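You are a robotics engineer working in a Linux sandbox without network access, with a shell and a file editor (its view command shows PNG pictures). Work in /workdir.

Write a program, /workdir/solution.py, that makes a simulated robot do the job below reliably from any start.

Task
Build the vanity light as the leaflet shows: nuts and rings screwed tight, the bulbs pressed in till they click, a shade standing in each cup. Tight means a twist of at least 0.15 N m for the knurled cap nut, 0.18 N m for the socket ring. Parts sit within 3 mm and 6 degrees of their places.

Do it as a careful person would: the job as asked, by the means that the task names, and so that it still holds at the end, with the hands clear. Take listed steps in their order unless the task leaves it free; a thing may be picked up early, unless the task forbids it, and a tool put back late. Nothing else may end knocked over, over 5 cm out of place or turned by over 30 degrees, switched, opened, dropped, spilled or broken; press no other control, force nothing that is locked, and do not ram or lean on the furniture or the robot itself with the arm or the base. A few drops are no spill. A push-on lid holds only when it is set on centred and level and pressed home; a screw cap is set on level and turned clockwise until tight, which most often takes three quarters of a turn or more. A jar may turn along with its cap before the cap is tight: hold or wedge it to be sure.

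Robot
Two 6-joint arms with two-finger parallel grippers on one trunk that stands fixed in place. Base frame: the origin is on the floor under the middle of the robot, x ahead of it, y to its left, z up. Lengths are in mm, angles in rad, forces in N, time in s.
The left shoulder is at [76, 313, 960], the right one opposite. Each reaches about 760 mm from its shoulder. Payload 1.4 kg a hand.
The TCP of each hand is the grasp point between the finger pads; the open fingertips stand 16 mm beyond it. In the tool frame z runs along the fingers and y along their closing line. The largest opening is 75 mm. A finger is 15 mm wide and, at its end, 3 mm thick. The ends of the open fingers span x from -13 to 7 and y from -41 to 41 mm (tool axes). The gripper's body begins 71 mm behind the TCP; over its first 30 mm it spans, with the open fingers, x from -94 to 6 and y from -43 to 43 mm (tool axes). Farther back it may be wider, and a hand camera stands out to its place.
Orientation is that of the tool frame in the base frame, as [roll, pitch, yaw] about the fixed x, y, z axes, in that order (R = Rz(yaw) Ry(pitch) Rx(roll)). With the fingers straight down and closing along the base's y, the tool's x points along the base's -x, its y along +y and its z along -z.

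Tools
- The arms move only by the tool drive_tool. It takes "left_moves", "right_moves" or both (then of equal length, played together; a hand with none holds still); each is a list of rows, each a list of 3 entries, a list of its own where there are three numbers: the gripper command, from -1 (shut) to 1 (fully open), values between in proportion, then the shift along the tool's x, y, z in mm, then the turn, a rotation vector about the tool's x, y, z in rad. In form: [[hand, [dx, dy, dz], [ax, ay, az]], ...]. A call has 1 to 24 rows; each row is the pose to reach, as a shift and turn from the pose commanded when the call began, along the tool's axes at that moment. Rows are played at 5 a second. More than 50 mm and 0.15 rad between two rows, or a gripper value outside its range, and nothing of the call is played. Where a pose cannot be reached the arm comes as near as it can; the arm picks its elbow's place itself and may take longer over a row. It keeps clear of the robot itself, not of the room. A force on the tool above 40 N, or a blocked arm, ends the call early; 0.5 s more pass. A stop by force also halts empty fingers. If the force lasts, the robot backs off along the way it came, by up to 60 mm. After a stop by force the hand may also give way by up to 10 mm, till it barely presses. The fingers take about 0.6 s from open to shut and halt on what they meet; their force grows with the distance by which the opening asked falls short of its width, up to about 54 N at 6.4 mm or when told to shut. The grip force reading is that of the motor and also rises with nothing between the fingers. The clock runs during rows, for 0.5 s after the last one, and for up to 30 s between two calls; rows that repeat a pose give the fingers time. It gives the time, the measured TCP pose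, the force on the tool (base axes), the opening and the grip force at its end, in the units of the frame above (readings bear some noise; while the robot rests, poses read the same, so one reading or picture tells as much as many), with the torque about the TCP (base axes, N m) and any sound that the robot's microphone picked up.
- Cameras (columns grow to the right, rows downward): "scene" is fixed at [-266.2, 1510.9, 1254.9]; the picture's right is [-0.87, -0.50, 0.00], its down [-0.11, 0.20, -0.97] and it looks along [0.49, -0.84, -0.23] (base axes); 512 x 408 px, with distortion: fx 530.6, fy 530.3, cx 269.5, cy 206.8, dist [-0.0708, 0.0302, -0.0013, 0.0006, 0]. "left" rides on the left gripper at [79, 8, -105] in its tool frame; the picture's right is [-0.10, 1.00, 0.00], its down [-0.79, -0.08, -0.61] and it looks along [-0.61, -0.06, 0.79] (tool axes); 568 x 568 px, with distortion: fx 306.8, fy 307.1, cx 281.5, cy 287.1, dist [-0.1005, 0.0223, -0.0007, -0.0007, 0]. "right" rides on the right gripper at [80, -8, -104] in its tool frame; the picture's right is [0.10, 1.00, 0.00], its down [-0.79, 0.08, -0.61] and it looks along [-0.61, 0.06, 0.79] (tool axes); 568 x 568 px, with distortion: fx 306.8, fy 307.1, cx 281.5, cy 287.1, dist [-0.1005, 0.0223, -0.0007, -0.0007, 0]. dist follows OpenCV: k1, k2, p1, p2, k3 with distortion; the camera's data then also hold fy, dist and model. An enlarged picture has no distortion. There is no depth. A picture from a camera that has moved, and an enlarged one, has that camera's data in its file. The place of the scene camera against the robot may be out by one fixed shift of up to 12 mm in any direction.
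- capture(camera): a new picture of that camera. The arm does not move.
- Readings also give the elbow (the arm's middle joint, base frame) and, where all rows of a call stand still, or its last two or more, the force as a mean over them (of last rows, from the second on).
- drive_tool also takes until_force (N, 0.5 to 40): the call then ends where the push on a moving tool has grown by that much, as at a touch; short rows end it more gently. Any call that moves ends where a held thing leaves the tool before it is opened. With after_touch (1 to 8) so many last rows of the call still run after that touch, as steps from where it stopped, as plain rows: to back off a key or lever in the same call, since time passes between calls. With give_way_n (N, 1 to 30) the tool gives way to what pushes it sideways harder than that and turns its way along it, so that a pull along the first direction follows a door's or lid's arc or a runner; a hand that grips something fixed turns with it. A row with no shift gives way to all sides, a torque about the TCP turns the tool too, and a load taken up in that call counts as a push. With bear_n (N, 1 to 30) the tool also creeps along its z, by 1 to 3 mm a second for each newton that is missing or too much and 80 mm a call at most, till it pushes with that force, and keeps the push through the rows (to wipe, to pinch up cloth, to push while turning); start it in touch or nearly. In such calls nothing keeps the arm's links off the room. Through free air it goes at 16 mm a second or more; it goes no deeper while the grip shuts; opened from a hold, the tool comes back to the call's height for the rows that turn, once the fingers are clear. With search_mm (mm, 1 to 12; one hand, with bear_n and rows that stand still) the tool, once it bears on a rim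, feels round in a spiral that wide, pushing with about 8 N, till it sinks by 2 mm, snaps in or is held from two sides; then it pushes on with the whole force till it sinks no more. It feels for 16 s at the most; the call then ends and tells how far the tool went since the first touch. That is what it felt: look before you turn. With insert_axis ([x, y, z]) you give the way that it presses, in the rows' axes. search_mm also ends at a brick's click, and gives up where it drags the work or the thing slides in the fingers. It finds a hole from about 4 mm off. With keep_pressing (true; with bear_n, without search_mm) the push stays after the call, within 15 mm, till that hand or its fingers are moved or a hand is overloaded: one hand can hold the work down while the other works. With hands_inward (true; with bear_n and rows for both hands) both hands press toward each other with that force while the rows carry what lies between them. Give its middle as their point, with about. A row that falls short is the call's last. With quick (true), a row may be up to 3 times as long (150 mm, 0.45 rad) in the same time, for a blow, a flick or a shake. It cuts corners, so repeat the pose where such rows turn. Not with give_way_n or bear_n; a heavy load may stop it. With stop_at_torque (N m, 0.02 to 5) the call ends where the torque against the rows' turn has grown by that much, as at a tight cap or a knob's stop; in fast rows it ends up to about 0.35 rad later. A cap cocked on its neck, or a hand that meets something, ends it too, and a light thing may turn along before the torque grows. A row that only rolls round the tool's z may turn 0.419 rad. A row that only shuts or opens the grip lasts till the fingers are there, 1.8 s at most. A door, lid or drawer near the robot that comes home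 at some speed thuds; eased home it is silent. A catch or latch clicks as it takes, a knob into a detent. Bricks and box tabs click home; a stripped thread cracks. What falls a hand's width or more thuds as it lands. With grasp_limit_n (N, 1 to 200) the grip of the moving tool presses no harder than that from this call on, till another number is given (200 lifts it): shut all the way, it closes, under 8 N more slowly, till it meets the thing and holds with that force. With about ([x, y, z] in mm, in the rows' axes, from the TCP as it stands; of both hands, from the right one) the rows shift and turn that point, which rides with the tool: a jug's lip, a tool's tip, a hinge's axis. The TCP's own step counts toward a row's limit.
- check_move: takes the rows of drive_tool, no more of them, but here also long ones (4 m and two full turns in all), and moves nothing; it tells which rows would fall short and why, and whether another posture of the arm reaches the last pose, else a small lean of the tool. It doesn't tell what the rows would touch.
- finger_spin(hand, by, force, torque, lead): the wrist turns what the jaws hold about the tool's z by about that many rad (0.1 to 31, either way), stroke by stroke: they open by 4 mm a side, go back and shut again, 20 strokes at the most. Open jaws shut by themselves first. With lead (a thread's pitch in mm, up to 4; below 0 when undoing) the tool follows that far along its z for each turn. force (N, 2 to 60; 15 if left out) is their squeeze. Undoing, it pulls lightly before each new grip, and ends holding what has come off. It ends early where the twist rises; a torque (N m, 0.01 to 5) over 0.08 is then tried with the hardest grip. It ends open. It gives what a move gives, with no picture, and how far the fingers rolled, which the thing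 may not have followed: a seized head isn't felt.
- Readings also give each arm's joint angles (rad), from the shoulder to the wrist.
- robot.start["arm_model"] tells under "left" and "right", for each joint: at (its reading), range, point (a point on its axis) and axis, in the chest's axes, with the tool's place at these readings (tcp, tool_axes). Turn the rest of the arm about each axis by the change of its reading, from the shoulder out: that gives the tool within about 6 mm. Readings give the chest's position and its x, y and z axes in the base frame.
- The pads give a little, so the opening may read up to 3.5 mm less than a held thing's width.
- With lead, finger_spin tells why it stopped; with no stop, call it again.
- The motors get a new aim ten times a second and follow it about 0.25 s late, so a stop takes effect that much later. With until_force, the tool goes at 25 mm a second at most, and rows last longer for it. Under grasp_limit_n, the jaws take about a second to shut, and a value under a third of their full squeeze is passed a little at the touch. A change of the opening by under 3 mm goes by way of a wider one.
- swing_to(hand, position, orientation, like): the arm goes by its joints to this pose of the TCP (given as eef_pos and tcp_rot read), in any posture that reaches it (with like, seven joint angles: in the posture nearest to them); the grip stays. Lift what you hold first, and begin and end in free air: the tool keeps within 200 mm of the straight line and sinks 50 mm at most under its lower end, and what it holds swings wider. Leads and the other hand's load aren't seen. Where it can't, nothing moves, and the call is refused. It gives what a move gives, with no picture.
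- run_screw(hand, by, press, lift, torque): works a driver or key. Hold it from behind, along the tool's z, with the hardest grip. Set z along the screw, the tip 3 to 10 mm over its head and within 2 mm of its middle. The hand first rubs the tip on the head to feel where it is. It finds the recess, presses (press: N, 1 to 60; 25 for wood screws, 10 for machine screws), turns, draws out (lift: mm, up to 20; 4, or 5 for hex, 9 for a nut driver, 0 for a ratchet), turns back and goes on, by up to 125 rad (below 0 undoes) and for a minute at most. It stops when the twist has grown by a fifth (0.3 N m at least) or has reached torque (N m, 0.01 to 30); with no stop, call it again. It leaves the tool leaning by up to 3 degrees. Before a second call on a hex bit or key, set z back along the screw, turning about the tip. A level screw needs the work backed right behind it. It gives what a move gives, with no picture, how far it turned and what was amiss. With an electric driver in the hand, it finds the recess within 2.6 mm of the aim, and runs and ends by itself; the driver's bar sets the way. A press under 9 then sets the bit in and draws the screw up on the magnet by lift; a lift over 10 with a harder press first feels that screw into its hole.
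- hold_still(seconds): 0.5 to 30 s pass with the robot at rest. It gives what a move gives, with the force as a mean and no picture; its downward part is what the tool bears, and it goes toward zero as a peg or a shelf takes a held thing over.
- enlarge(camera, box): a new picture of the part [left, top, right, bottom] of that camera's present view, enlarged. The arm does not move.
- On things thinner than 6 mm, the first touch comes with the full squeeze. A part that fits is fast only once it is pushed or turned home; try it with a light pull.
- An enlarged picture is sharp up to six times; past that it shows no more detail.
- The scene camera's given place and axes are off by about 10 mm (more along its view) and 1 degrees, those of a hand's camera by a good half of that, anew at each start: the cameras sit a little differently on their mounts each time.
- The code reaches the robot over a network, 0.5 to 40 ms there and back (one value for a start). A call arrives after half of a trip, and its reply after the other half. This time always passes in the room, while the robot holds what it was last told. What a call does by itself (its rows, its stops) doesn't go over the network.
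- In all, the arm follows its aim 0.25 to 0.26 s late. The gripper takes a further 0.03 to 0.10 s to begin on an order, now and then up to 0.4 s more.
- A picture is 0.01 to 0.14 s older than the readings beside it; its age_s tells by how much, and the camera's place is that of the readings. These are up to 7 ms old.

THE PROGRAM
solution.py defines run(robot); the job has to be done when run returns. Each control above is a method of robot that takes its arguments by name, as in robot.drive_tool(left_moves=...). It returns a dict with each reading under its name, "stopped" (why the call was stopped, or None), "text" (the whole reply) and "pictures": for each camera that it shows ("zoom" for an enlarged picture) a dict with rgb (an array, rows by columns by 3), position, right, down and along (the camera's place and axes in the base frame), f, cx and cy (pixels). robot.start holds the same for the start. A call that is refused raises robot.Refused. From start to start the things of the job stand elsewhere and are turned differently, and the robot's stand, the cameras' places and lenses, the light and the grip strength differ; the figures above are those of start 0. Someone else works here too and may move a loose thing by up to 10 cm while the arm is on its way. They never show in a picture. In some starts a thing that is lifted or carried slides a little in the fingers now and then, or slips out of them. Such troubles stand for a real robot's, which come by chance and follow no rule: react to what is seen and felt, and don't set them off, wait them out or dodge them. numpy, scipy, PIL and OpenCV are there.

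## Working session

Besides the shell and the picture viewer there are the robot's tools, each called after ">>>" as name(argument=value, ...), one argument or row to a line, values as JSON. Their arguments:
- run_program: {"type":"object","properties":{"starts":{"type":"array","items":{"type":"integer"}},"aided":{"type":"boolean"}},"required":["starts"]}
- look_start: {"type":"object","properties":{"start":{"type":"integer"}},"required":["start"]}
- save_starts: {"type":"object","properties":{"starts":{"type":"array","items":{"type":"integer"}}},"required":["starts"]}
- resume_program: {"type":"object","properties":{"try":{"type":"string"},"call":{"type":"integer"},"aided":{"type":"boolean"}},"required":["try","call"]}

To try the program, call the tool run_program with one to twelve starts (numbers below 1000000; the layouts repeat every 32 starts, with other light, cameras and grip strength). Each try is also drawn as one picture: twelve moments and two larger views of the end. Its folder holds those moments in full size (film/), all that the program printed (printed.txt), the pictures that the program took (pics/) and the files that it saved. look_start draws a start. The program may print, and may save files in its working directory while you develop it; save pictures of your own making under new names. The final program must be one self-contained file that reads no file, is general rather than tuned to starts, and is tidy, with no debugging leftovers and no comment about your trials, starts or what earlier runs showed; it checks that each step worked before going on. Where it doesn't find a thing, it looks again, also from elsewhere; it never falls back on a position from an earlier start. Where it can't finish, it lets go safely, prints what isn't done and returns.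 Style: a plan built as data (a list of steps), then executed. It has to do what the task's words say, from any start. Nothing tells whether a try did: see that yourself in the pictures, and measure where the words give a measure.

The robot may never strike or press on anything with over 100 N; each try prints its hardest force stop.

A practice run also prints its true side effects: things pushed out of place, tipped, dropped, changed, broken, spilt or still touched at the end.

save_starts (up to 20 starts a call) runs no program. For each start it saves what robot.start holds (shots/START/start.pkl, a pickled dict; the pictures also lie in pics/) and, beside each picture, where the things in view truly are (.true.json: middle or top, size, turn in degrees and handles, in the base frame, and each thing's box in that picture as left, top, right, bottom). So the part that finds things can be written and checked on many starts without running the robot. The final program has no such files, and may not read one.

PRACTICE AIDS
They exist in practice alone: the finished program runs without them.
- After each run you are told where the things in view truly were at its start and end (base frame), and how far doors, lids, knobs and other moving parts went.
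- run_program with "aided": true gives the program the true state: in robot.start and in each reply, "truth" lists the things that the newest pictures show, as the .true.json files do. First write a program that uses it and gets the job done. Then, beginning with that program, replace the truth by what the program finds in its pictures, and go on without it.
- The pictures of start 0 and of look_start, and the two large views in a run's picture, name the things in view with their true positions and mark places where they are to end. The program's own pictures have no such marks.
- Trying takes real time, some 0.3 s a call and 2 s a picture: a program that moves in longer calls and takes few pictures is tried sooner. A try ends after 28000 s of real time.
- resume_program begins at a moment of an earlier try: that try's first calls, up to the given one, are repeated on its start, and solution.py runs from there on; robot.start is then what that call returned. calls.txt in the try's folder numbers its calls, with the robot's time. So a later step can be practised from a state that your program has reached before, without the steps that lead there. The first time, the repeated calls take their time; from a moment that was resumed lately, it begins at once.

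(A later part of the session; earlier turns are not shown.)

```bash
cd /workdir/dev; cat src/f_scene.py src/g_survey.py
```

```text
# --------------------------------------------------------------------------
# The scene: all things and both arms, what a picture says of them, and what is in the way
# --------------------------------------------------------------------------

FAIR_FIT, GOOD_FIT, SURE_FIT = 0.3, 0.4, 0.56
FAR_ENOUGH, ELBOW_ROOM = 30.0, 15.0
TOUCHABLE = {'table': 3.0, 'base': 1.0, 'bar': 3.0, 'rack': 1.0, 'cup': 1.0}  # a near miss of these is less grave
ROBOT_BODY = Hull(corners_of((-200, -500, 0), (166, 500, 862)))


class Scene:
    def __init__(self, robot):
        self.belief = Belief()
        self.arms = [Arm(robot, side, self.belief) for side in ('left', 'right')]
        self.arms[1].partner, self.arms[0].partner = self.arms
        self.fingers = {arm: Thing(self.belief, 'fingers', arm.pose(), (0.5, 0.2, 0.5, 0.002, 0.004, 0.002), arm)
                        for arm in self.arms}
        self.things = []
        self.base = self.table = None
        self.random = np.random.default_rng(0)

    def add(self, kind, where, spread, parent=None):
        self.things.append(Thing(self.belief, kind, where, spread, parent))
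        return self.things[-1]

    def loose(self):
        return [thing for thing in self.things if thing.kind in HANDLING and not thing.fitted]

    def fitted(self, *kinds):
        return [thing for thing in self.things if thing.fitted and thing.kind in kinds]

    def landmarks(self):
        """What shows best where the lamp is: its cups, and then the base."""
        return self.fitted('cup') + [self.base]

    def hands(self, camera):
        return [(hand_shape(arm.opening), inverse(arm.pose()) @ camera) for arm in self.arms]

    def blockers(self, camera, middle, radius, leave_out=None):
        """The things that may hide a ball from a camera, each with the camera's pose in its axes."""
        eye, sight = camera[:3, 3], middle - camera[:3, 3]
        found = []
        for thing in self.things:
            centre = thing.middle()
            share = np.clip((centre - eye) @ sight / (sight @ sight), 0, 1)
            near = length(eye + share * sight - centre) < thing.radius + radius
            if near and thing is not leave_out and (thing is not self.table or eye[2] < thing.pose()[2, 3] + 5):
                found.append((thing.shape, inverse(thing.pose()) @ camera))
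        return found

    def sight(self, view, thing, blockers, budget, tries):
        """The best fit of a thing; until one is sure, further tries start from other likely poses."""
        expected, sensitivity = self.belief.relation(view.arm.camera, thing)
        covariance = sensitivity @ self.belief.covariance @ sensitivity.T
        fits = [track(view, thing.shape, expected, covariance, blockers, budget)]
        for twist in self.random.multivariate_normal(np.zeros(6), covariance, tries - 1):
            if fits[-1] and fits[-1].quality > SURE_FIT:
                break
            fits.append(track(view, thing.shape, expected @ twisted(twist), covariance / 5, blockers, budget))
        return max(filter(None, fits), key=lambda fit: fit.quality, default=None)

    def see_fingers(self, view):
        """Learns where a camera sits on its hand from the open fingers in its picture."""
        sighting = self.sight(view, self.fingers[view.arm], [], 10000, 5)
        if sighting and sighting.quality > SURE_FIT:
            self.belief.learn(view.arm.camera, self.fingers[view.arm], sighting)

    def find_spin(self, view, bulb):
        """Turns the belief of a bulb about its own axis to where its tongue fits a close view best."""
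        camera = view.arm.camera.pose()
        expected, blockers = inverse(camera) @ bulb.pose(), self.hands(camera) + self.blockers(camera, bulb.middle(), 40, bulb)
        if (view.outline(bulb.shape, expected, blockers).points[:, 2] < TONGUE - 1).sum() < 18:
            return
        covariance, options = np.diag([0.5, 0.5, 0.3, 0.02, 0.02, 0.06]) ** 2, []
        for spin in pose(rotation=about(UP, np.arange(-9, 9) * np.pi / 18)):
            if fit := track(view, bulb.shape, expected @ spin, covariance, blockers, 200):
                angle = twist_of(inverse(expected) @ fit.pose)[5]
                options.append((fit.quality + 0.05 * np.exp(-(angle / 0.15) ** 2), angle))
        bulb.spin(max(options, default=(0, 0))[1])

    def observe(self, view, things, budget=5000, tries=1, enough=GOOD_FIT):
        """Learns from one picture; returns how well each thing fitted that should show in it."""
        fits = {}
        for thing in things:
            camera = view.arm.camera.pose()
            blockers = self.hands(camera) + self.blockers(camera, thing.middle(), thing.radius, thing)
            sighting = self.sight(view, thing, blockers, budget, tries)
            if sighting:
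                fits[thing] = sighting.quality
                if sighting.quality > enough:
                    self.belief.learn(view.arm.camera, thing, sighting)
        return fits

    def gap_at(self, points, things=None):
        """How far points are from some solids, by default from all on the table."""
        gaps = [thing.shape.distance(carry(inverse(thing.pose()), points.reshape(-1, 3)))
                for thing in things or self.things if things or thing is not self.table]
        return np.min(gaps, 0).reshape(points.shape[:-1])

    def beside(self, points, parts):
        """How far points are from the space in and over some standing parts."""
        gaps = [length((points - part.middle())[..., :2]) - FOOT_RADIUS[part.kind] for part in parts if part.kind in FOOT_RADIUS]
        return np.min([np.full(points.shape[:-1], np.inf)] + gaps, 0)

    def room_at(self, points):
        return np.minimum(self.gap_at(points), self.beside(points, self.things))

    def clearance(self, arm, joints, opening, load=None, company=True):
        """The least gap between an arm and all else, for each set of joints.

        `load` holds points of a carried part in tool axes; `company` says if the other arm counts.
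        """
        things = [thing for thing in self.things if thing is not arm.held]
        middles, reaches = np.array([thing.middle() for thing in things]), [thing.radius for thing in things]
        other_centres, other_radii = arm.partner.bulk(arm.partner.joints)
        result = []
        for some in np.array_split(joints, len(joints) // 150 + 1):
            centres, radii = arm.balls(some, opening, load)
            points, radii = centres.reshape(-1, 3), np.tile(radii, len(some))
            gaps = np.minimum(ROBOT_BODY.distance(points) - radii, FAR_ENOUGH)
            if company:
                gaps = np.minimum(gaps, (cdist(points, other_centres) - other_radii).min(1) - radii - ELBOW_ROOM)
            for thing, near in zip(things, cdist(middles, points) - radii < np.add(reaches, FAR_ENOUGH)[:, None]):
                if near.any():
                    gap = thing.shape.distance(carry(inverse(thing.pose()), points[near])) - radii[near]
                    gaps[near] = np.minimum(gaps[near], gap + TOUCHABLE.get(thing.kind, 0))
            result.append(gaps.reshape(centres.shape[:2]).min(1))
        refused = 150 * cdist(joints, arm.refused).min(1, initial=np.inf) - 15
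        return np.minimum(np.concatenate(result), refused)


# --------------------------------------------------------------------------
# Finding things whose place is unknown, in many views at once
# --------------------------------------------------------------------------

Snapshot = namedtuple('Snapshot', 'view from_base hands')
Find = namedtuple('Find', 'quality kind where')

TILE, CELL = 48.0, 3.0
SURVEY_FIT = 0.45
TUMBLED = np.repeat([2.5, 0.17], 3)  # the spread of a guess for a part that is not upright
GOLDEN_CORE = {'nut': 8 * UP, 'bulb': 35 * UP}


def grid(*ranges):
    return [values.ravel() for values in np.meshgrid(*ranges, indexing='ij')]


def tipped(kind, tilt):
    """A part tilted from upright, with its middle over the origin and its lowest point level with it."""
    where = pose(rotation=about(LEFT, tilt)) @ pose(-BOUNDS[kind][0])
    return shifted(where, -carry(where, SHAPES[kind].skin())[:, 2].min() * UP)


def fallen_poses(kind):
    """The ways in which a part can lie when it does not stand upright."""
    tilts = {'bulb': (1.57, 1.15), 'nut': (1.57, 2.3), 'cup': ()}.get(kind, (1.57,))
    yaws = np.arange(0, 2 * np.pi if kind in ('bulb', 'nut') else np.pi, np.pi / 8)
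    poses = [pose(rotation=about(UP, yaw)) @ tipped(kind, tilt) for tilt in tilts for yaw in yaws]
    return poses + [tipped(kind, np.pi)] * (kind == 'cup')


def perched_poses(kind):
    """A part in all attitudes, with its middle at the origin."""
    tilts = np.arange(0, 1.6 if kind in TWO_WAY else 3.2, np.pi / 8)
    return [pose(rotation=about(UP, yaw) @ about(LEFT, tilt)) @ pose(-BOUNDS[kind][0])
            for tilt in tilts for yaw in np.linspace(0, 2 * np.pi, int(1 + 15 * np.sin(tilt)), endpoint=False)]


def goldenness(views, points):
    """From 0 for wood to 1 for brass or yellow: how the points look on average."""
    return np.mean([np.clip((view.yellow(carry(inverse(camera), points)) - view.wood) / 0.7, 0, 1)
                    for view, camera, _ in views], 0)


class Survey:
    """Pictures from several places, each with its camera's pose relative to the base."""

    def __init__(self, scene, slack=0.3):
        """The cameras' places may be off by about `slack` mm."""
        self.scene, self.snapshots = scene, []
        self.slack = np.diag([slack, slack, slack, 0, 0, 0]) ** 2

    def keep(self, view):
        camera = view.arm.camera.pose()
        view.fields.clear()
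        table = carry(inverse(camera) @ self.scene.base.pose(), np.c_[tuple(grid(range(-320, 321, 20), range(-270, 0, 20), [0]))])
        view.wood = np.median(view.yellow(table[view.contains(table)])) if view.contains(table).any() else 0.35
        self.snapshots.append(Snapshot(view, inverse(self.scene.base.pose()) @ camera, self.scene.hands(camera)))

    def views_of(self, points, radius, count):
        """The nearest views that show most of the points, with their cameras and blockers."""
        middle, found = points.mean(0), []
        cameras = self.scene.base.pose() @ np.array([snapshot.from_base for snapshot in self.snapshots])
        for i in np.argsort(length(cameras[:, :3, 3] - middle)):
            view, _, hands = self.snapshots[i]
            seen = carry(inverse(cameras[i]), points)
            shown = view.contains(seen, 10)
            if shown.mean() > 0.6 and len(found) < count:
                blockers = hands + self.scene.blockers(cameras[i], middle, radius)
                for shape, from_camera in blockers:
                    shown &= ~shape.hides(carry(from_camera, seen), from_camera[:3, 3])
                if shown.mean() > 0.6:
                    found.append((view, cameras[i], blockers))
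        return found

    def fit(self, kind, where, spread):
        """Refines a guessed pose over the views and rates it."""
        middle, radius = BOUNDS[kind]
        middle = carry(where, middle)
        root = adjoint(inverse(where) @ pose(middle)) * spread
        covariance, slack = root @ root.T, self.slack
        views = self.views_of(middle + np.array([[0, 0, 15.0]]), radius, 7)
        for _ in range(2):
            ratings = []
            for view, camera, blockers in views:
                sighting = track(view, SHAPES[kind], inverse(camera) @ where, covariance + slack, blockers, 1500)
                if sighting:
                    ratings.append((sighting.quality, min(sighting.count, 60)))
                if sighting and sighting.quality > 0.3:
                    information = np.linalg.solve(np.eye(6) + sighting.information @ slack, sighting.information)
                    gain = np.linalg.solve(np.eye(6) + covariance @ information, covariance)
                    step = twist_of(inverse(where) @ camera @ sighting.pose)
                    where = where @ twisted(covariance @ np.linalg.solve(covariance + slack + 1e-10 * np.eye(6), step))
                    covariance = gain
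            quality = sum(q * n for q, n in ratings) / (sum(n for _, n in ratings) + 20)
            if quality < 0.25:
                break
        if kind in TWO_WAY and where[:3, 2] @ (UP - AHEAD) < 0:
            where = where @ pose(2 * BOUNDS[kind][0], about(AHEAD, np.pi))
        return Find(quality, kind, where)

    def tiles(self):
        """Patches of free table: the cells of each and the views that show it."""
        across = np.arange(0, TILE, CELL)
        patch = np.c_[tuple(grid(across, across, [0]))]
        found = []
        for corner in zip(*grid(np.arange(0, 560, TILE), np.arange(-360, 360, TILE), [0])):
            cells = carry(self.scene.table.pose(), patch + corner)
            cells = cells[self.scene.room_at(cells + 14 * UP) > 1.5]
            views = self.views_of(cells[::7] + 12 * UP, TILE, 6) if len(cells) else []
            if views:
                found.append((cells, views))
        return found

    def perches(self, kind):
        """Like `tiles`, but cubes of the space in which a part would touch the lamp or the rack."""
        across = np.arange(0, TILE, CELL + 1)
        cube = np.c_[tuple(grid(across, across, across))]
        solids = [thing for thing in self.scene.things if thing.fitted or thing.kind in ('base', 'rack')]
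        found = []
        for corner in zip(*grid(np.arange(-216, 216, TILE), np.arange(-120, 72, TILE), np.arange(6, 150, TILE))):
            cells = carry(self.scene.base.pose(), cube + corner)
            gaps = self.scene.gap_at(cells, solids)
            near = (gaps < BOUNDS[kind][1]) & (self.scene.beside(cells, self.scene.loose()) > 3)
            outside = cells[near & (gaps > 5)]
            views = self.views_of(outside[::7], TILE, 6) if len(outside) else []
            if views:
                found.append((cells[near], views))
        return found

    @staticmethod
    def best_cell(kind, rest, cells, views):
        """The score and pose of the cell at which a part in this resting pose best explains the views."""
        if kind in GOLDEN_CORE:
            cells = cells[goldenness(views, cells + carry(rest, GOLDEN_CORE[kind])) > 0.45]
        if not len(cells):
            return 0, rest
        middle, scores = cells.mean(0), [np.zeros(len(cells))]
        for view, camera, _ in views:
            seen = inverse(camera) @ shifted(rest, middle)
            outline = view.outline(SHAPES[kind], seen, [])
            if len(outline.points) >= FEWEST_EDGES:
                few = np.linspace(0, len(outline.points) - 1, 36).astype(int)
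                points = carry(seen, outline.points[few]) + ((cells - middle) @ camera[:3, :3])[:, None]
                scores.append(view.agreement(view.project(points), outline.normals[few], 1.4).mean(1))
        score = np.sum(scores, 0) / (len(scores) - 0.5)
        return score.max(), shifted(rest, cells[score.argmax()])

    def search(self, kind, rests, tiles, spread, count):
        """Fits the most promising guesses for one kind of part, only a few at any one place."""
        guesses = [self.best_cell(kind, rest, cells, views) for cells, views in tiles for rest in rests]
        guesses.sort(key=lambda guess: -guess[0])
        chosen, middles, axes = [], np.zeros((0, 3)), np.zeros((0, 3))
        for score, where in guesses:
            middle = carry(where, BOUNDS[kind][0])
            gaps = length(middles - middle)
            new = (np.hypot(gaps, 30 * length(axes - where[:3, 2])) > 8).all() and (gaps < 15).sum() < 4
            if new and len(chosen) < count and score > 0.12:
                chosen.append(where)
                middles, axes = np.vstack([middles, middle]), np.vstack([axes, where[:3, 2]])
        finds = [self.fit(kind, where, spread) for where in chosen]
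        return [self.best_spin(find, spread) if kind == 'bulb' and find.quality > 0.3 else find for find in finds]

    def best_spin(self, find, spread):
        """Tries a bulb in all turns about its own axis."""
        spread = np.maximum(spread / 2, np.r_[0, 0, 0, 0.2 * np.abs(find.where[:3, 2])])
        spins = pose(rotation=about(UP, np.arange(6) * np.pi / 6))
        return max((self.fit(find.kind, find.where @ spin, spread) for spin in spins), key=lambda fit: fit.quality)

    def has_room(self, kind, where):
        """Whether a part can be here: on something, not in it, and not where a similar part is."""
        middle, radius = BOUNDS[kind]
        skin = carry(where, SHAPES[kind].skin())
        twins = [thing for thing in self.scene.things
                 if 0.7 < thing.radius / radius < 1.4 and length(thing.middle() - carry(where, middle)) < 9]
        gap = min(self.scene.gap_at(skin).min(), skin[:, 2].min() - self.scene.base.pose()[2, 3])
        return not twins and -4 < gap < 4

    def accept(self, finds, missing):
        """Adds the best finds that do not overlap to the scene and takes them off the missing list."""
        for quality, kind, where in sorted(finds, key=lambda find: -find.quality):
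            if kind in missing and quality > SURVEY_FIT and self.has_room(kind, where):
                missing.remove(kind)
                self.scene.add(kind, where, resting_spread(kind, where, 1.2), self.scene.base)

    def refit(self, thing, where, spread, enough):
        """Fits a known thing anew from a guess; says if it was found."""
        self.scene.things.remove(thing)
        find = self.fit(thing.kind, where, spread)
        self.scene.things.append(thing)
        if find.quality > enough:
            thing.put(find.where, resting_spread(thing.kind, find.where, 1), self.scene.base)
        return find.quality > enough

    def find_bar(self, expected):
        """Tries poses ever farther from the expected one."""
        along, across, yaws = grid(*[np.arange(-2, 3) * 55] * 2, np.arange(-2, 3) * 0.25)
        finds = []
        for i in np.argsort(np.hypot(along, across) + 300 * np.abs(yaws)):
            finds.append(self.fit('bar', expected @ pose((along[i], across[i], 0), about(UP, yaws[i])), on_table(20, 0.07)))
            if finds[-1].quality > SURE_FIT:
                break
        return finds

    def find_upright(self, missing):
        """Looks for parts that stand on the table, the large ones first as they hide others."""
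        for kinds in (('shade', 'cup'), ('ring', 'sleeve'), FOOT_RADIUS):
            sought = sorted(set(missing) & set(kinds))
            tiles = self.tiles() if sought else []
            self.accept([find for kind in sought for find in self.search(
                kind, [np.eye(4)], tiles, on_table(2), missing.count(kind) + 6)], missing)

    def suspects(self, kind):
        """The likeliest places of a part that has fallen: first on the table, then on the lamp."""
        tried = np.zeros((0, 3))
        for rests, perched in (([np.eye(4)] + fallen_poses(kind), False), (perched_poses(kind), True)):
            finds = self.search(kind, rests, self.perches(kind) if perched else self.tiles(), TUMBLED, 24)
            enough = len(tried) + 3
            for find in sorted(finds, key=lambda find: -find.quality):
                middle = carry(find.where, BOUNDS[kind][0])
                new = len(tried) < enough and (length(tried - middle) > 15).all()
                if new and find.quality > FAIR_FIT and self.has_room(kind, find.where):
                    tried = np.vstack([tried, middle])
                    yield find

    def find_attitudes(self, suspect):
        """Fits a part in all attitudes at the place where it is suspected."""
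        kind, middle = suspect.kind, carry(suspect.where, BOUNDS[suspect.kind][0])
        attitudes = [suspect.where] + [shifted(where, middle) for where in perched_poses(kind) if kind == 'nut']
        finds = [self.fit(kind, where, TUMBLED) for where in attitudes]
        return [self.best_spin(find, TUMBLED / 3) for find in finds] if kind == 'bulb' else finds


def is_upright(where):
    return abs(where[2, 2]) > 0.98


def resting_spread(kind, where, shift):
    if is_upright(where):
        return on_table(shift, 0.01 if kind in ('bar', 'rack') else 0.002)
    return np.array([shift, shift, 1, 0.04, 0.04, 0.06])
```

```bash
cd /workdir/dev; cat src/h_planning.py
```

```text
# --------------------------------------------------------------------------
# Planning: how to hold a part, from where to look, and which way to go
# --------------------------------------------------------------------------

Handling = namedtuple('Handling', 'width heights squeeze')
Fit = namedtuple('Fit', 'clear mouth rest seat slant short beyond astray')
Screwing = namedtuple('Screwing', 'height apart shut')
Choice = namedtuple('Choice', 'cost arm grasp')

# The width between the pads, how high over the part's foot the fingertips may end, and the grip force.
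HANDLING = {
    'bar': Handling(56.0, (2.5,), 50),
    'nut': Handling(22.8, (3.0,), 35),
    'sleeve': Handling(29.8, (3.5,), 35),
    'cup': Handling(56.9, (3.0,), 35),
    'ring': Handling(32.3, (8.0, 15.5), 35),
    'bulb': Handling(15.3, (22.0, 29.0, 35.0), 28),
    'shade': Handling(49.1, (48.0, 62.0), 20),
}
# The height of a part's foot on the base: clear of all, where it meets its mouth, where it comes to rest, and at the end.
# Then its slant at the mouth, how far short of it it is set down (past it, if it goes in and not over), how far beyond
# it is dragged, and how far aside it would have to be to sink beside its mouth.
FITS = {
    'bar': Fit(SOCKET_TOP, SOCKET_TOP, 29.8, 29.8, 0.1, 3.5, 11, 20),
    'nut': Fit(STUD_TOP, STUD_TOP, 45.0, 38.7, 0.18, 3.5, 11, 8),
    'sleeve': Fit(SOCKET_TOP, SOCKET_TOP, 38.7, 38.7, 0.14, 3.5, 11, 14),
    'cup': Fit(SOCKET_TOP, SOCKET_TOP, 58.5, 58.5, 0.14, 3.5, 9, 14),
    'ring': Fit(SOCKET_TOP, SOCKET_TOP, 67.0, 62.6, 0.14, 3.5, 11, 14),
    'bulb': Fit(SOCKET_TOP, SOCKET_TOP, 81.0, 81.0, 0.16, -3.0, 8, 7),
    'shade': Fit(135.0, 74.4, 62.3, 62.3, 0.06, -1.5, 8, 7),
}
# The fingertips' height over the seat, the opening between strokes, and one at which the pads slip before a thread can strip.
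SCREWING = {'nut': Screwing(5.0, 32.8, 18.8), 'ring': Screwing(16.5, 47.0, 29.3)}
STROKE_STEP = 0.08
HEADINGS = np.arange(36) * np.pi / 18
LEAST_GAP, HOVER = 1.5, 40.0
DETOUR = 12.0  # what it costs to set a part down and take it anew


def opening_for(kind):
    return min(HANDLING[kind].width + 16, FULL_OPENING)


def fingertip_drop(tilt):
    """How far the fingertips reach below the pinch."""
    corners = np.array([(FINGER_FRONT, 0, FINGER[0, 0]), (FINGER[0, 1], 0, FINGER[0, 0])]) - PINCH
    return -(tool_axes(0, tilt)[..., 2, :] @ corners.T).min(-1)


def grasps_of(kind):
    """Tool poses in a part's axes, a row for each way to hold it and a column for each heading, and their costs."""
    if kind == 'bar':
        along, tilt, lean = grid(np.arange(-60, 61, 20), np.arange(0, 0.7, 0.2), np.arange(-4, 5) * 0.13)
        height = HANDLING[kind].heights[0] + fingertip_drop(tilt) - 30 * np.abs(np.tan(lean))
        grasps = pose(np.c_[along, 0 * along, height], tool_axes(0, tilt, lean)) @ pose(-PINCH)
        return pose(rotation=about(UP, HEADINGS[::18])) @ grasps[:, None], np.c_[(along / 30) ** 2 + tilt + 12 * np.abs(lean)]
    tilt, tip, back = grid(np.arange(-14, 15) * 0.15, HANDLING[kind].heights, (0, 5) if kind == 'bulb' else (0,))
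    height = tip + fingertip_drop(tilt)
    grasps = pose(np.outer(height, UP), tool_axes(0, tilt)) @ pose(-PINCH - np.outer(back, UP))
    costs = np.c_[(tilt - 0.3) ** 2 + 0.02 * (tip - tip.min()) + back]
    if kind == 'bulb':  # the turn of its tongue shows best from a corner
        costs = costs + 1.5 * np.cos(2 * HEADINGS) ** 4
    return pose(rotation=about(UP, HEADINGS)) @ grasps[:, None], costs


GRASPS = {kind: grasps_of(kind) for kind in HANDLING}


def raised(tool, height):
    """A tool moved up by this much, but square to its closing line."""
    across = tool[..., :3, 1]
    return shifted(tool, height * unit(UP - across * across[..., 2:]))


def from_above(tools):
    return [raised(tools, height) for height in (0, HOVER / 2, HOVER)]


def strain(joints):
    """How awkward a posture is; endless beyond the joints' limits."""
    room = np.minimum(joints - JOINT_LOW, JOINT_HIGH - joints)
    cost = (np.exp(-room / [0.1, 0.1, 0.25, 0.1, 0.15, 0.1]) * [2, 2, 4, 2, 2, 2]).sum(-1)
    return np.where(room.min(-1) > 0, cost + 0.3 * joints[..., 4] ** 2 + 0.1 * joints[..., 5] ** 2, np.inf)


def spins_of(kind):
    """The turns about its own axis that leave a part looking the same."""
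    return pose(rotation=about(UP, HEADINGS[::18 if kind in ('bar', 'bulb') else 1]))


def load_of(arm):
    """Points of what an arm carries, in its tool's axes."""
    return carry(arm.held.anchor, arm.held.shape.skin()[::2]) if arm.held else None


class Planner:
    def __init__(self, scene):
        self.scene = scene

    def costs(self, arm, stages, opening, ample=4.0):
        """The cost of each of some tool poses that are given stage by stage; a gap that is not ample is dear."""
        joints = arm.solve(np.array(stages))
        mishaps = np.exp(-(length(joints[..., None, :] - arm.mishaps) / 0.35) ** 2).sum(-1)
        costs = (strain(joints) + np.minimum(1.2 * mishaps ** 2, 6)).max(0)
        gaps = np.full(costs.shape, FAR_ENOUGH)
        for stage in joints:
            left = np.isfinite(costs) & (gaps > LEAST_GAP)
            if left.any():
                gaps[left] = np.minimum(gaps[left], self.scene.clearance(arm, stage[left], opening, company=False))
        return np.where(gaps > LEAST_GAP, costs + 0.5 * np.maximum(6 - gaps, 0) + 6 * np.maximum(ample - gaps, 0), np.inf)

    def grasp_costs(self, kind, where, stages=from_above):
        """For each arm and grasp, the cost of holding a part at this pose."""
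        tools = where @ GRASPS[kind][0]
        level = (np.abs(tools[..., 2, 1]) < (1 if kind == 'bar' else 0.2)) & (tools[..., 2, 2] < -0.3)
        shut_tips = carry(tools, FINGER[0, 0] * UP + np.outer([-0.5, 0.5], LEFT) * HANDLING[kind].width)
        level &= self.scene.gap_at(shut_tips, [self.scene.table]).min(-1) > LEAST_GAP
        costs = np.full((2,) + level.shape, np.inf)
        for i, arm in enumerate(self.scene.arms):
            costs[i, level] = self.costs(arm, stages(tools[level]), opening_for(kind)) if level.any() else np.inf
        return costs

    def placement(self, kind, x):
        """The lowest pose at which a part has to be held for its place, and the tool's stages on the way there."""
        fit = FITS[kind]
        lowest = fit.rest + (14 if kind == 'bar' else 0)
        slant = pose(PINCH, about(-LEFT, 0 if kind == 'bar' else fit.slant)) @ pose(-PINCH)

        def stages(tools):
            rises = np.linspace(0, fit.clear + 12 - lowest, 4)
            return [shifted(tools, rise * UP) for rise in rises] + [shifted(tools, (fit.mouth - lowest) * UP) @ slant]
        return self.scene.base.pose() @ pose((x, 0, lowest)), stages

    def match(self, kind, picking, placing):
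        """The best arm and grasp for both ends of a carry."""
        grasps, costs = GRASPS[kind]
        shifts = range(0, grasps.shape[1], grasps.shape[1] // len(spins_of(kind)))
        totals = costs + picking + 1.5 * np.min([np.roll(placing, shift, -1) for shift in shifts], 0)
        side, row, column = np.unravel_index(totals.argmin(), totals.shape)
        return Choice(totals.min(), self.scene.arms[side], grasps[row, column])

    def choose(self, kind, places):
        """The part for the first of these places, so that the others are served well too, and how to take it."""
        parts = [part for part in self.scene.loose() if part.kind == kind]
        if not parts:
            raise Trouble(f'no {kind} is in sight')
        picking = {part: self.grasp_costs(kind, part.pose()) for part in parts}
        placing = [self.grasp_costs(kind, *self.placement(kind, x)) for x in places[:len(parts)]]
        direct = {part: [self.match(kind, picking[part], costs) for costs in placing] for part in parts}
        part = min(permutations(parts, len(placing)), key=lambda order: sum(
            min(direct[part][i].cost, DETOUR if np.isfinite(picking[part]).any() else 9 * DETOUR / (i + 1))
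            for i, part in enumerate(order)))[0]
        best = direct[part][0]
        if best.cost > DETOUR:
            best = min(best, self.detour(part, placing[0]), key=lambda option: option.cost)
        if not np.isfinite(best.cost):
            raise Trouble(f'the {kind} cannot be brought to its place')
        return part, best

    def detour(self, part, placing):
        """The best way to take a part to a free spot from which it can go on."""
        picking, best = self.grasp_costs(part.kind, part.pose()), Choice(np.inf, None, None)
        for _, there, onward in self.stopovers(part, part.pose(), placing) if np.isfinite(picking).any() else ():
            first = self.match(part.kind, picking, there)
            best = min(best, first._replace(cost=first.cost + onward + DETOUR / 2), key=lambda option: option.cost)
        return best

    def hemmed_in(self, needed):
        """The loose parts that will be in the way or out of reach when the lamp has grown up to their turn."""
        anchors, found = {part: part.anchor for part in self.scene.loose()}, []
        for kind in dict.fromkeys(kind for kind, _ in needed):
            seats = dict(zip((part for part in anchors if part.kind == kind), (x for key, x in needed if key == kind)))
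            for part, x in seats.items():
                part.anchor = pose((x, 0, FITS[kind].seat))
            for part in seats if kind != 'bar' else ():
                seat, part.anchor = part.anchor, anchors[part]
                under_bar = (np.abs(carry(part.anchor, part.shape.skin())[:, :2]) < [168, 31]).all(1).any()
                if under_bar or self.grasp_costs(kind, part.pose()).min() > DETOUR:
                    found.append(part)
                part.anchor = seat
        for part, anchor in anchors.items():
            part.anchor = anchor
        return found

    def spots(self, kind):
        """A few free places on the table; the bar's jut out over the edge."""
        if kind == 'bar':
            ahead, aside, yaws = grid([14, 40, 70], np.arange(-100, 101, 25), [np.pi / 2])
        else:
            ahead, aside, yaws = grid(np.arange(45, 220, 25), np.arange(-300, 301, 25), [0])
        places = self.scene.table.pose() @ pose(np.c_[ahead, aside, 0 * ahead], about(UP, yaws))
        room = self.scene.room_at(carry(places, SHAPES[kind].skin()[::4])).min(1)
        merit = np.minimum(room, 60) - 0.15 * length(places[:, :2, 3] - [400, 0]) - 0.5 * ahead * (kind == 'bar')
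        room[places[:, 0, 3] < 265] = 0
        chosen = []
        for i in np.argsort(-merit):
            if room[i] > 8 and len(chosen) < 8 and all(length(places[i, :3, 3] - other[:3, 3]) > 45 for other in chosen):
                chosen.append(places[i])
        return chosen

    def stopovers(self, part, was, placing):
        """Ways to leave a part on the table, each with the grasp costs there and the cost of the carry onward.

        A part that was not upright may also be laid on its side.
        """
        kind, rests = part.kind, pose(rotation=about(UP, HEADINGS[:18:6] if part.kind == 'bulb' else [0]))
        if was[2, 2] < 0.95:
            lying = tipped(kind, np.pi / 2) @ pose(rotation=about(UP, np.arctan2(was[2, 1], -was[2, 0])))
            rests = [*rests, *pose(rotation=about(UP, HEADINGS[::3])) @ lying]
        self.scene.things.remove(part)
        spots = [place @ rest for place in self.spots(kind) for rest in rests]
        options = [(spot, self.grasp_costs(kind, spot)) for spot in spots
                   if self.scene.room_at(carry(spot, part.shape.skin()[::4])).min() > 6]
        self.scene.things.append(part)
        return [(spot, there, min(self.match(kind, there, placing).cost, DETOUR * (5 - spot[2, 2]))) for spot, there in options]

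    def best_spin(self, arm, where, stages=from_above):
        """The cost and the best turn about its axis for bringing the carried part to a pose."""
        spins = spins_of(arm.held.kind)
        costs = self.costs(arm, stages(where @ spins @ inverse(arm.held.anchor)), opening_for(arm.held.kind), 2.0)
        return costs.min(), spins[costs.argmin()]

    def stroke(self, kind, x):
        """The arm and the tool poses on the base, in clockwise order, of a long clear stroke round a threaded part."""
        tilts, headings = np.arange(-0.15, 1.25, 0.1)[:, None], np.pi / 2 - np.arange(-30, 31) * STROKE_STEP
        heights = FITS[kind].seat + SCREWING[kind].height + fingertip_drop(tilts)
        tools = pose(x * AHEAD + heights[..., None] * UP, tool_axes(headings, tilts)) @ pose(-PINCH)
        options = []
        for arm in self.scene.arms:
            costs = self.costs(arm, [self.scene.base.pose() @ tools], SCREWING[kind].apart, 2.5)
            reach = self.costs(arm, from_above(self.scene.base.pose() @ tools[:, ::2]), SCREWING[kind].apart, 2.5)
            for count in range(2, 13):
                worst = np.lib.stride_tricks.sliding_window_view(costs, 2 * count + 1, 1).max(2)[:, ::2]
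                totals = 25 / count + 0.5 * worst + 0.2 * reach[:, :worst.shape[1]]
                row, first = np.unravel_index(totals.argmin(), totals.shape)
                options.append((totals.min(), arm, tools[row, 2 * first:2 * (first + count) + 1]))
        cost, arm, tools = min(options, key=lambda option: option[0])
        if not np.isfinite(cost):
            raise Trouble(f'there is no room to turn the {kind}')
        return arm, tools

    def viewpoint(self, arm, target, heading, slant, distance, lowest):
        """Joints from which the camera looks at a point about as asked, or None."""
        swing, dip, stretch = grid(np.linspace(-0.6, 0.6, 9), np.linspace(-0.3, 0.45, 6), np.linspace(-0.2, 0.4, 5))
        axes = tool_axes(heading + swing, slant + dip - 0.21)
        eyes = target - (distance * (1 + stretch))[:, None] * tool_axes(heading + swing, slant + dip)[..., 2]
        tools = pose(eyes - axes @ arm.camera.anchor[:3, 3], axes)
        joints = arm.solve(tools)
        costs = swing ** 2 + 2 * dip ** 2 + 4 * stretch ** 2 + 0.05 * strain(joints)
        order = [i for i in np.argsort(costs) if np.isfinite(costs[i]) and tools[i, 2, 3] > lowest]
        for some in np.array_split(order, len(order) // 20 + 1) if order else ():
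            good = self.scene.clearance(arm, joints[some], FULL_OPENING) > 25
            if good.any():
                return joints[some[good.argmax()]]
        return None

    @staticmethod
    def drawn_back(arm, joints, height, back):
        """The postures of an arm that rises to a height and then comes nearer to its mount."""
        tool = arm.pose(joints)
        tool = shifted(tool, max(height - tool[2, 3], 0) * UP)
        inward = unit((arm.mount.pose() - tool)[:3, 3] * [1, 1, 0])
        postures = arm.solve(shifted(tool, np.outer([0, back], inward)), min(joints[2] - STRAIGHT_ELBOW, 0.4))
        return list(np.clip(postures, np.minimum(JOINT_LOW, joints), np.maximum(JOINT_HIGH, joints)))

    def way(self, arm, target):
        """The shortest clear path of a few simple ones, or None."""
        paths = [[arm.joints, target]]
        for height, back, forth in zip(*grid(TABLE_HEIGHT + np.array([0, 90, 130, 180, 240, 310]), *[(0, 70, 160)] * 2)):
            paths.append([arm.joints] + self.drawn_back(arm, arm.joints, height, back)
                         + self.drawn_back(arm, target, height, forth)[::-1] + [target])
        opening, load = max(arm.opening, 10), load_of(arm)
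        ends = self.scene.clearance(arm, np.array([arm.joints, target]), opening, load)
        paths.sort(key=lambda path: row_sizes(np.array(path)).sum())
        for room, path in product((20, 10, 4), paths):
            samples = spaced(path, 14)
            gone = np.cumsum(row_sizes(np.vstack([arm.joints, samples])))
            needed = np.minimum(room, np.minimum(ends[0] + room / 200 * gone, ends[1] + room / 200 * (gone[-1] - gone)) - 4)
            if all((self.scene.clearance(arm, samples[first::3], opening, load) > needed[first::3]).all()
                   for first in range(min(3, len(samples)))):
                return path[1:]
        return None
```

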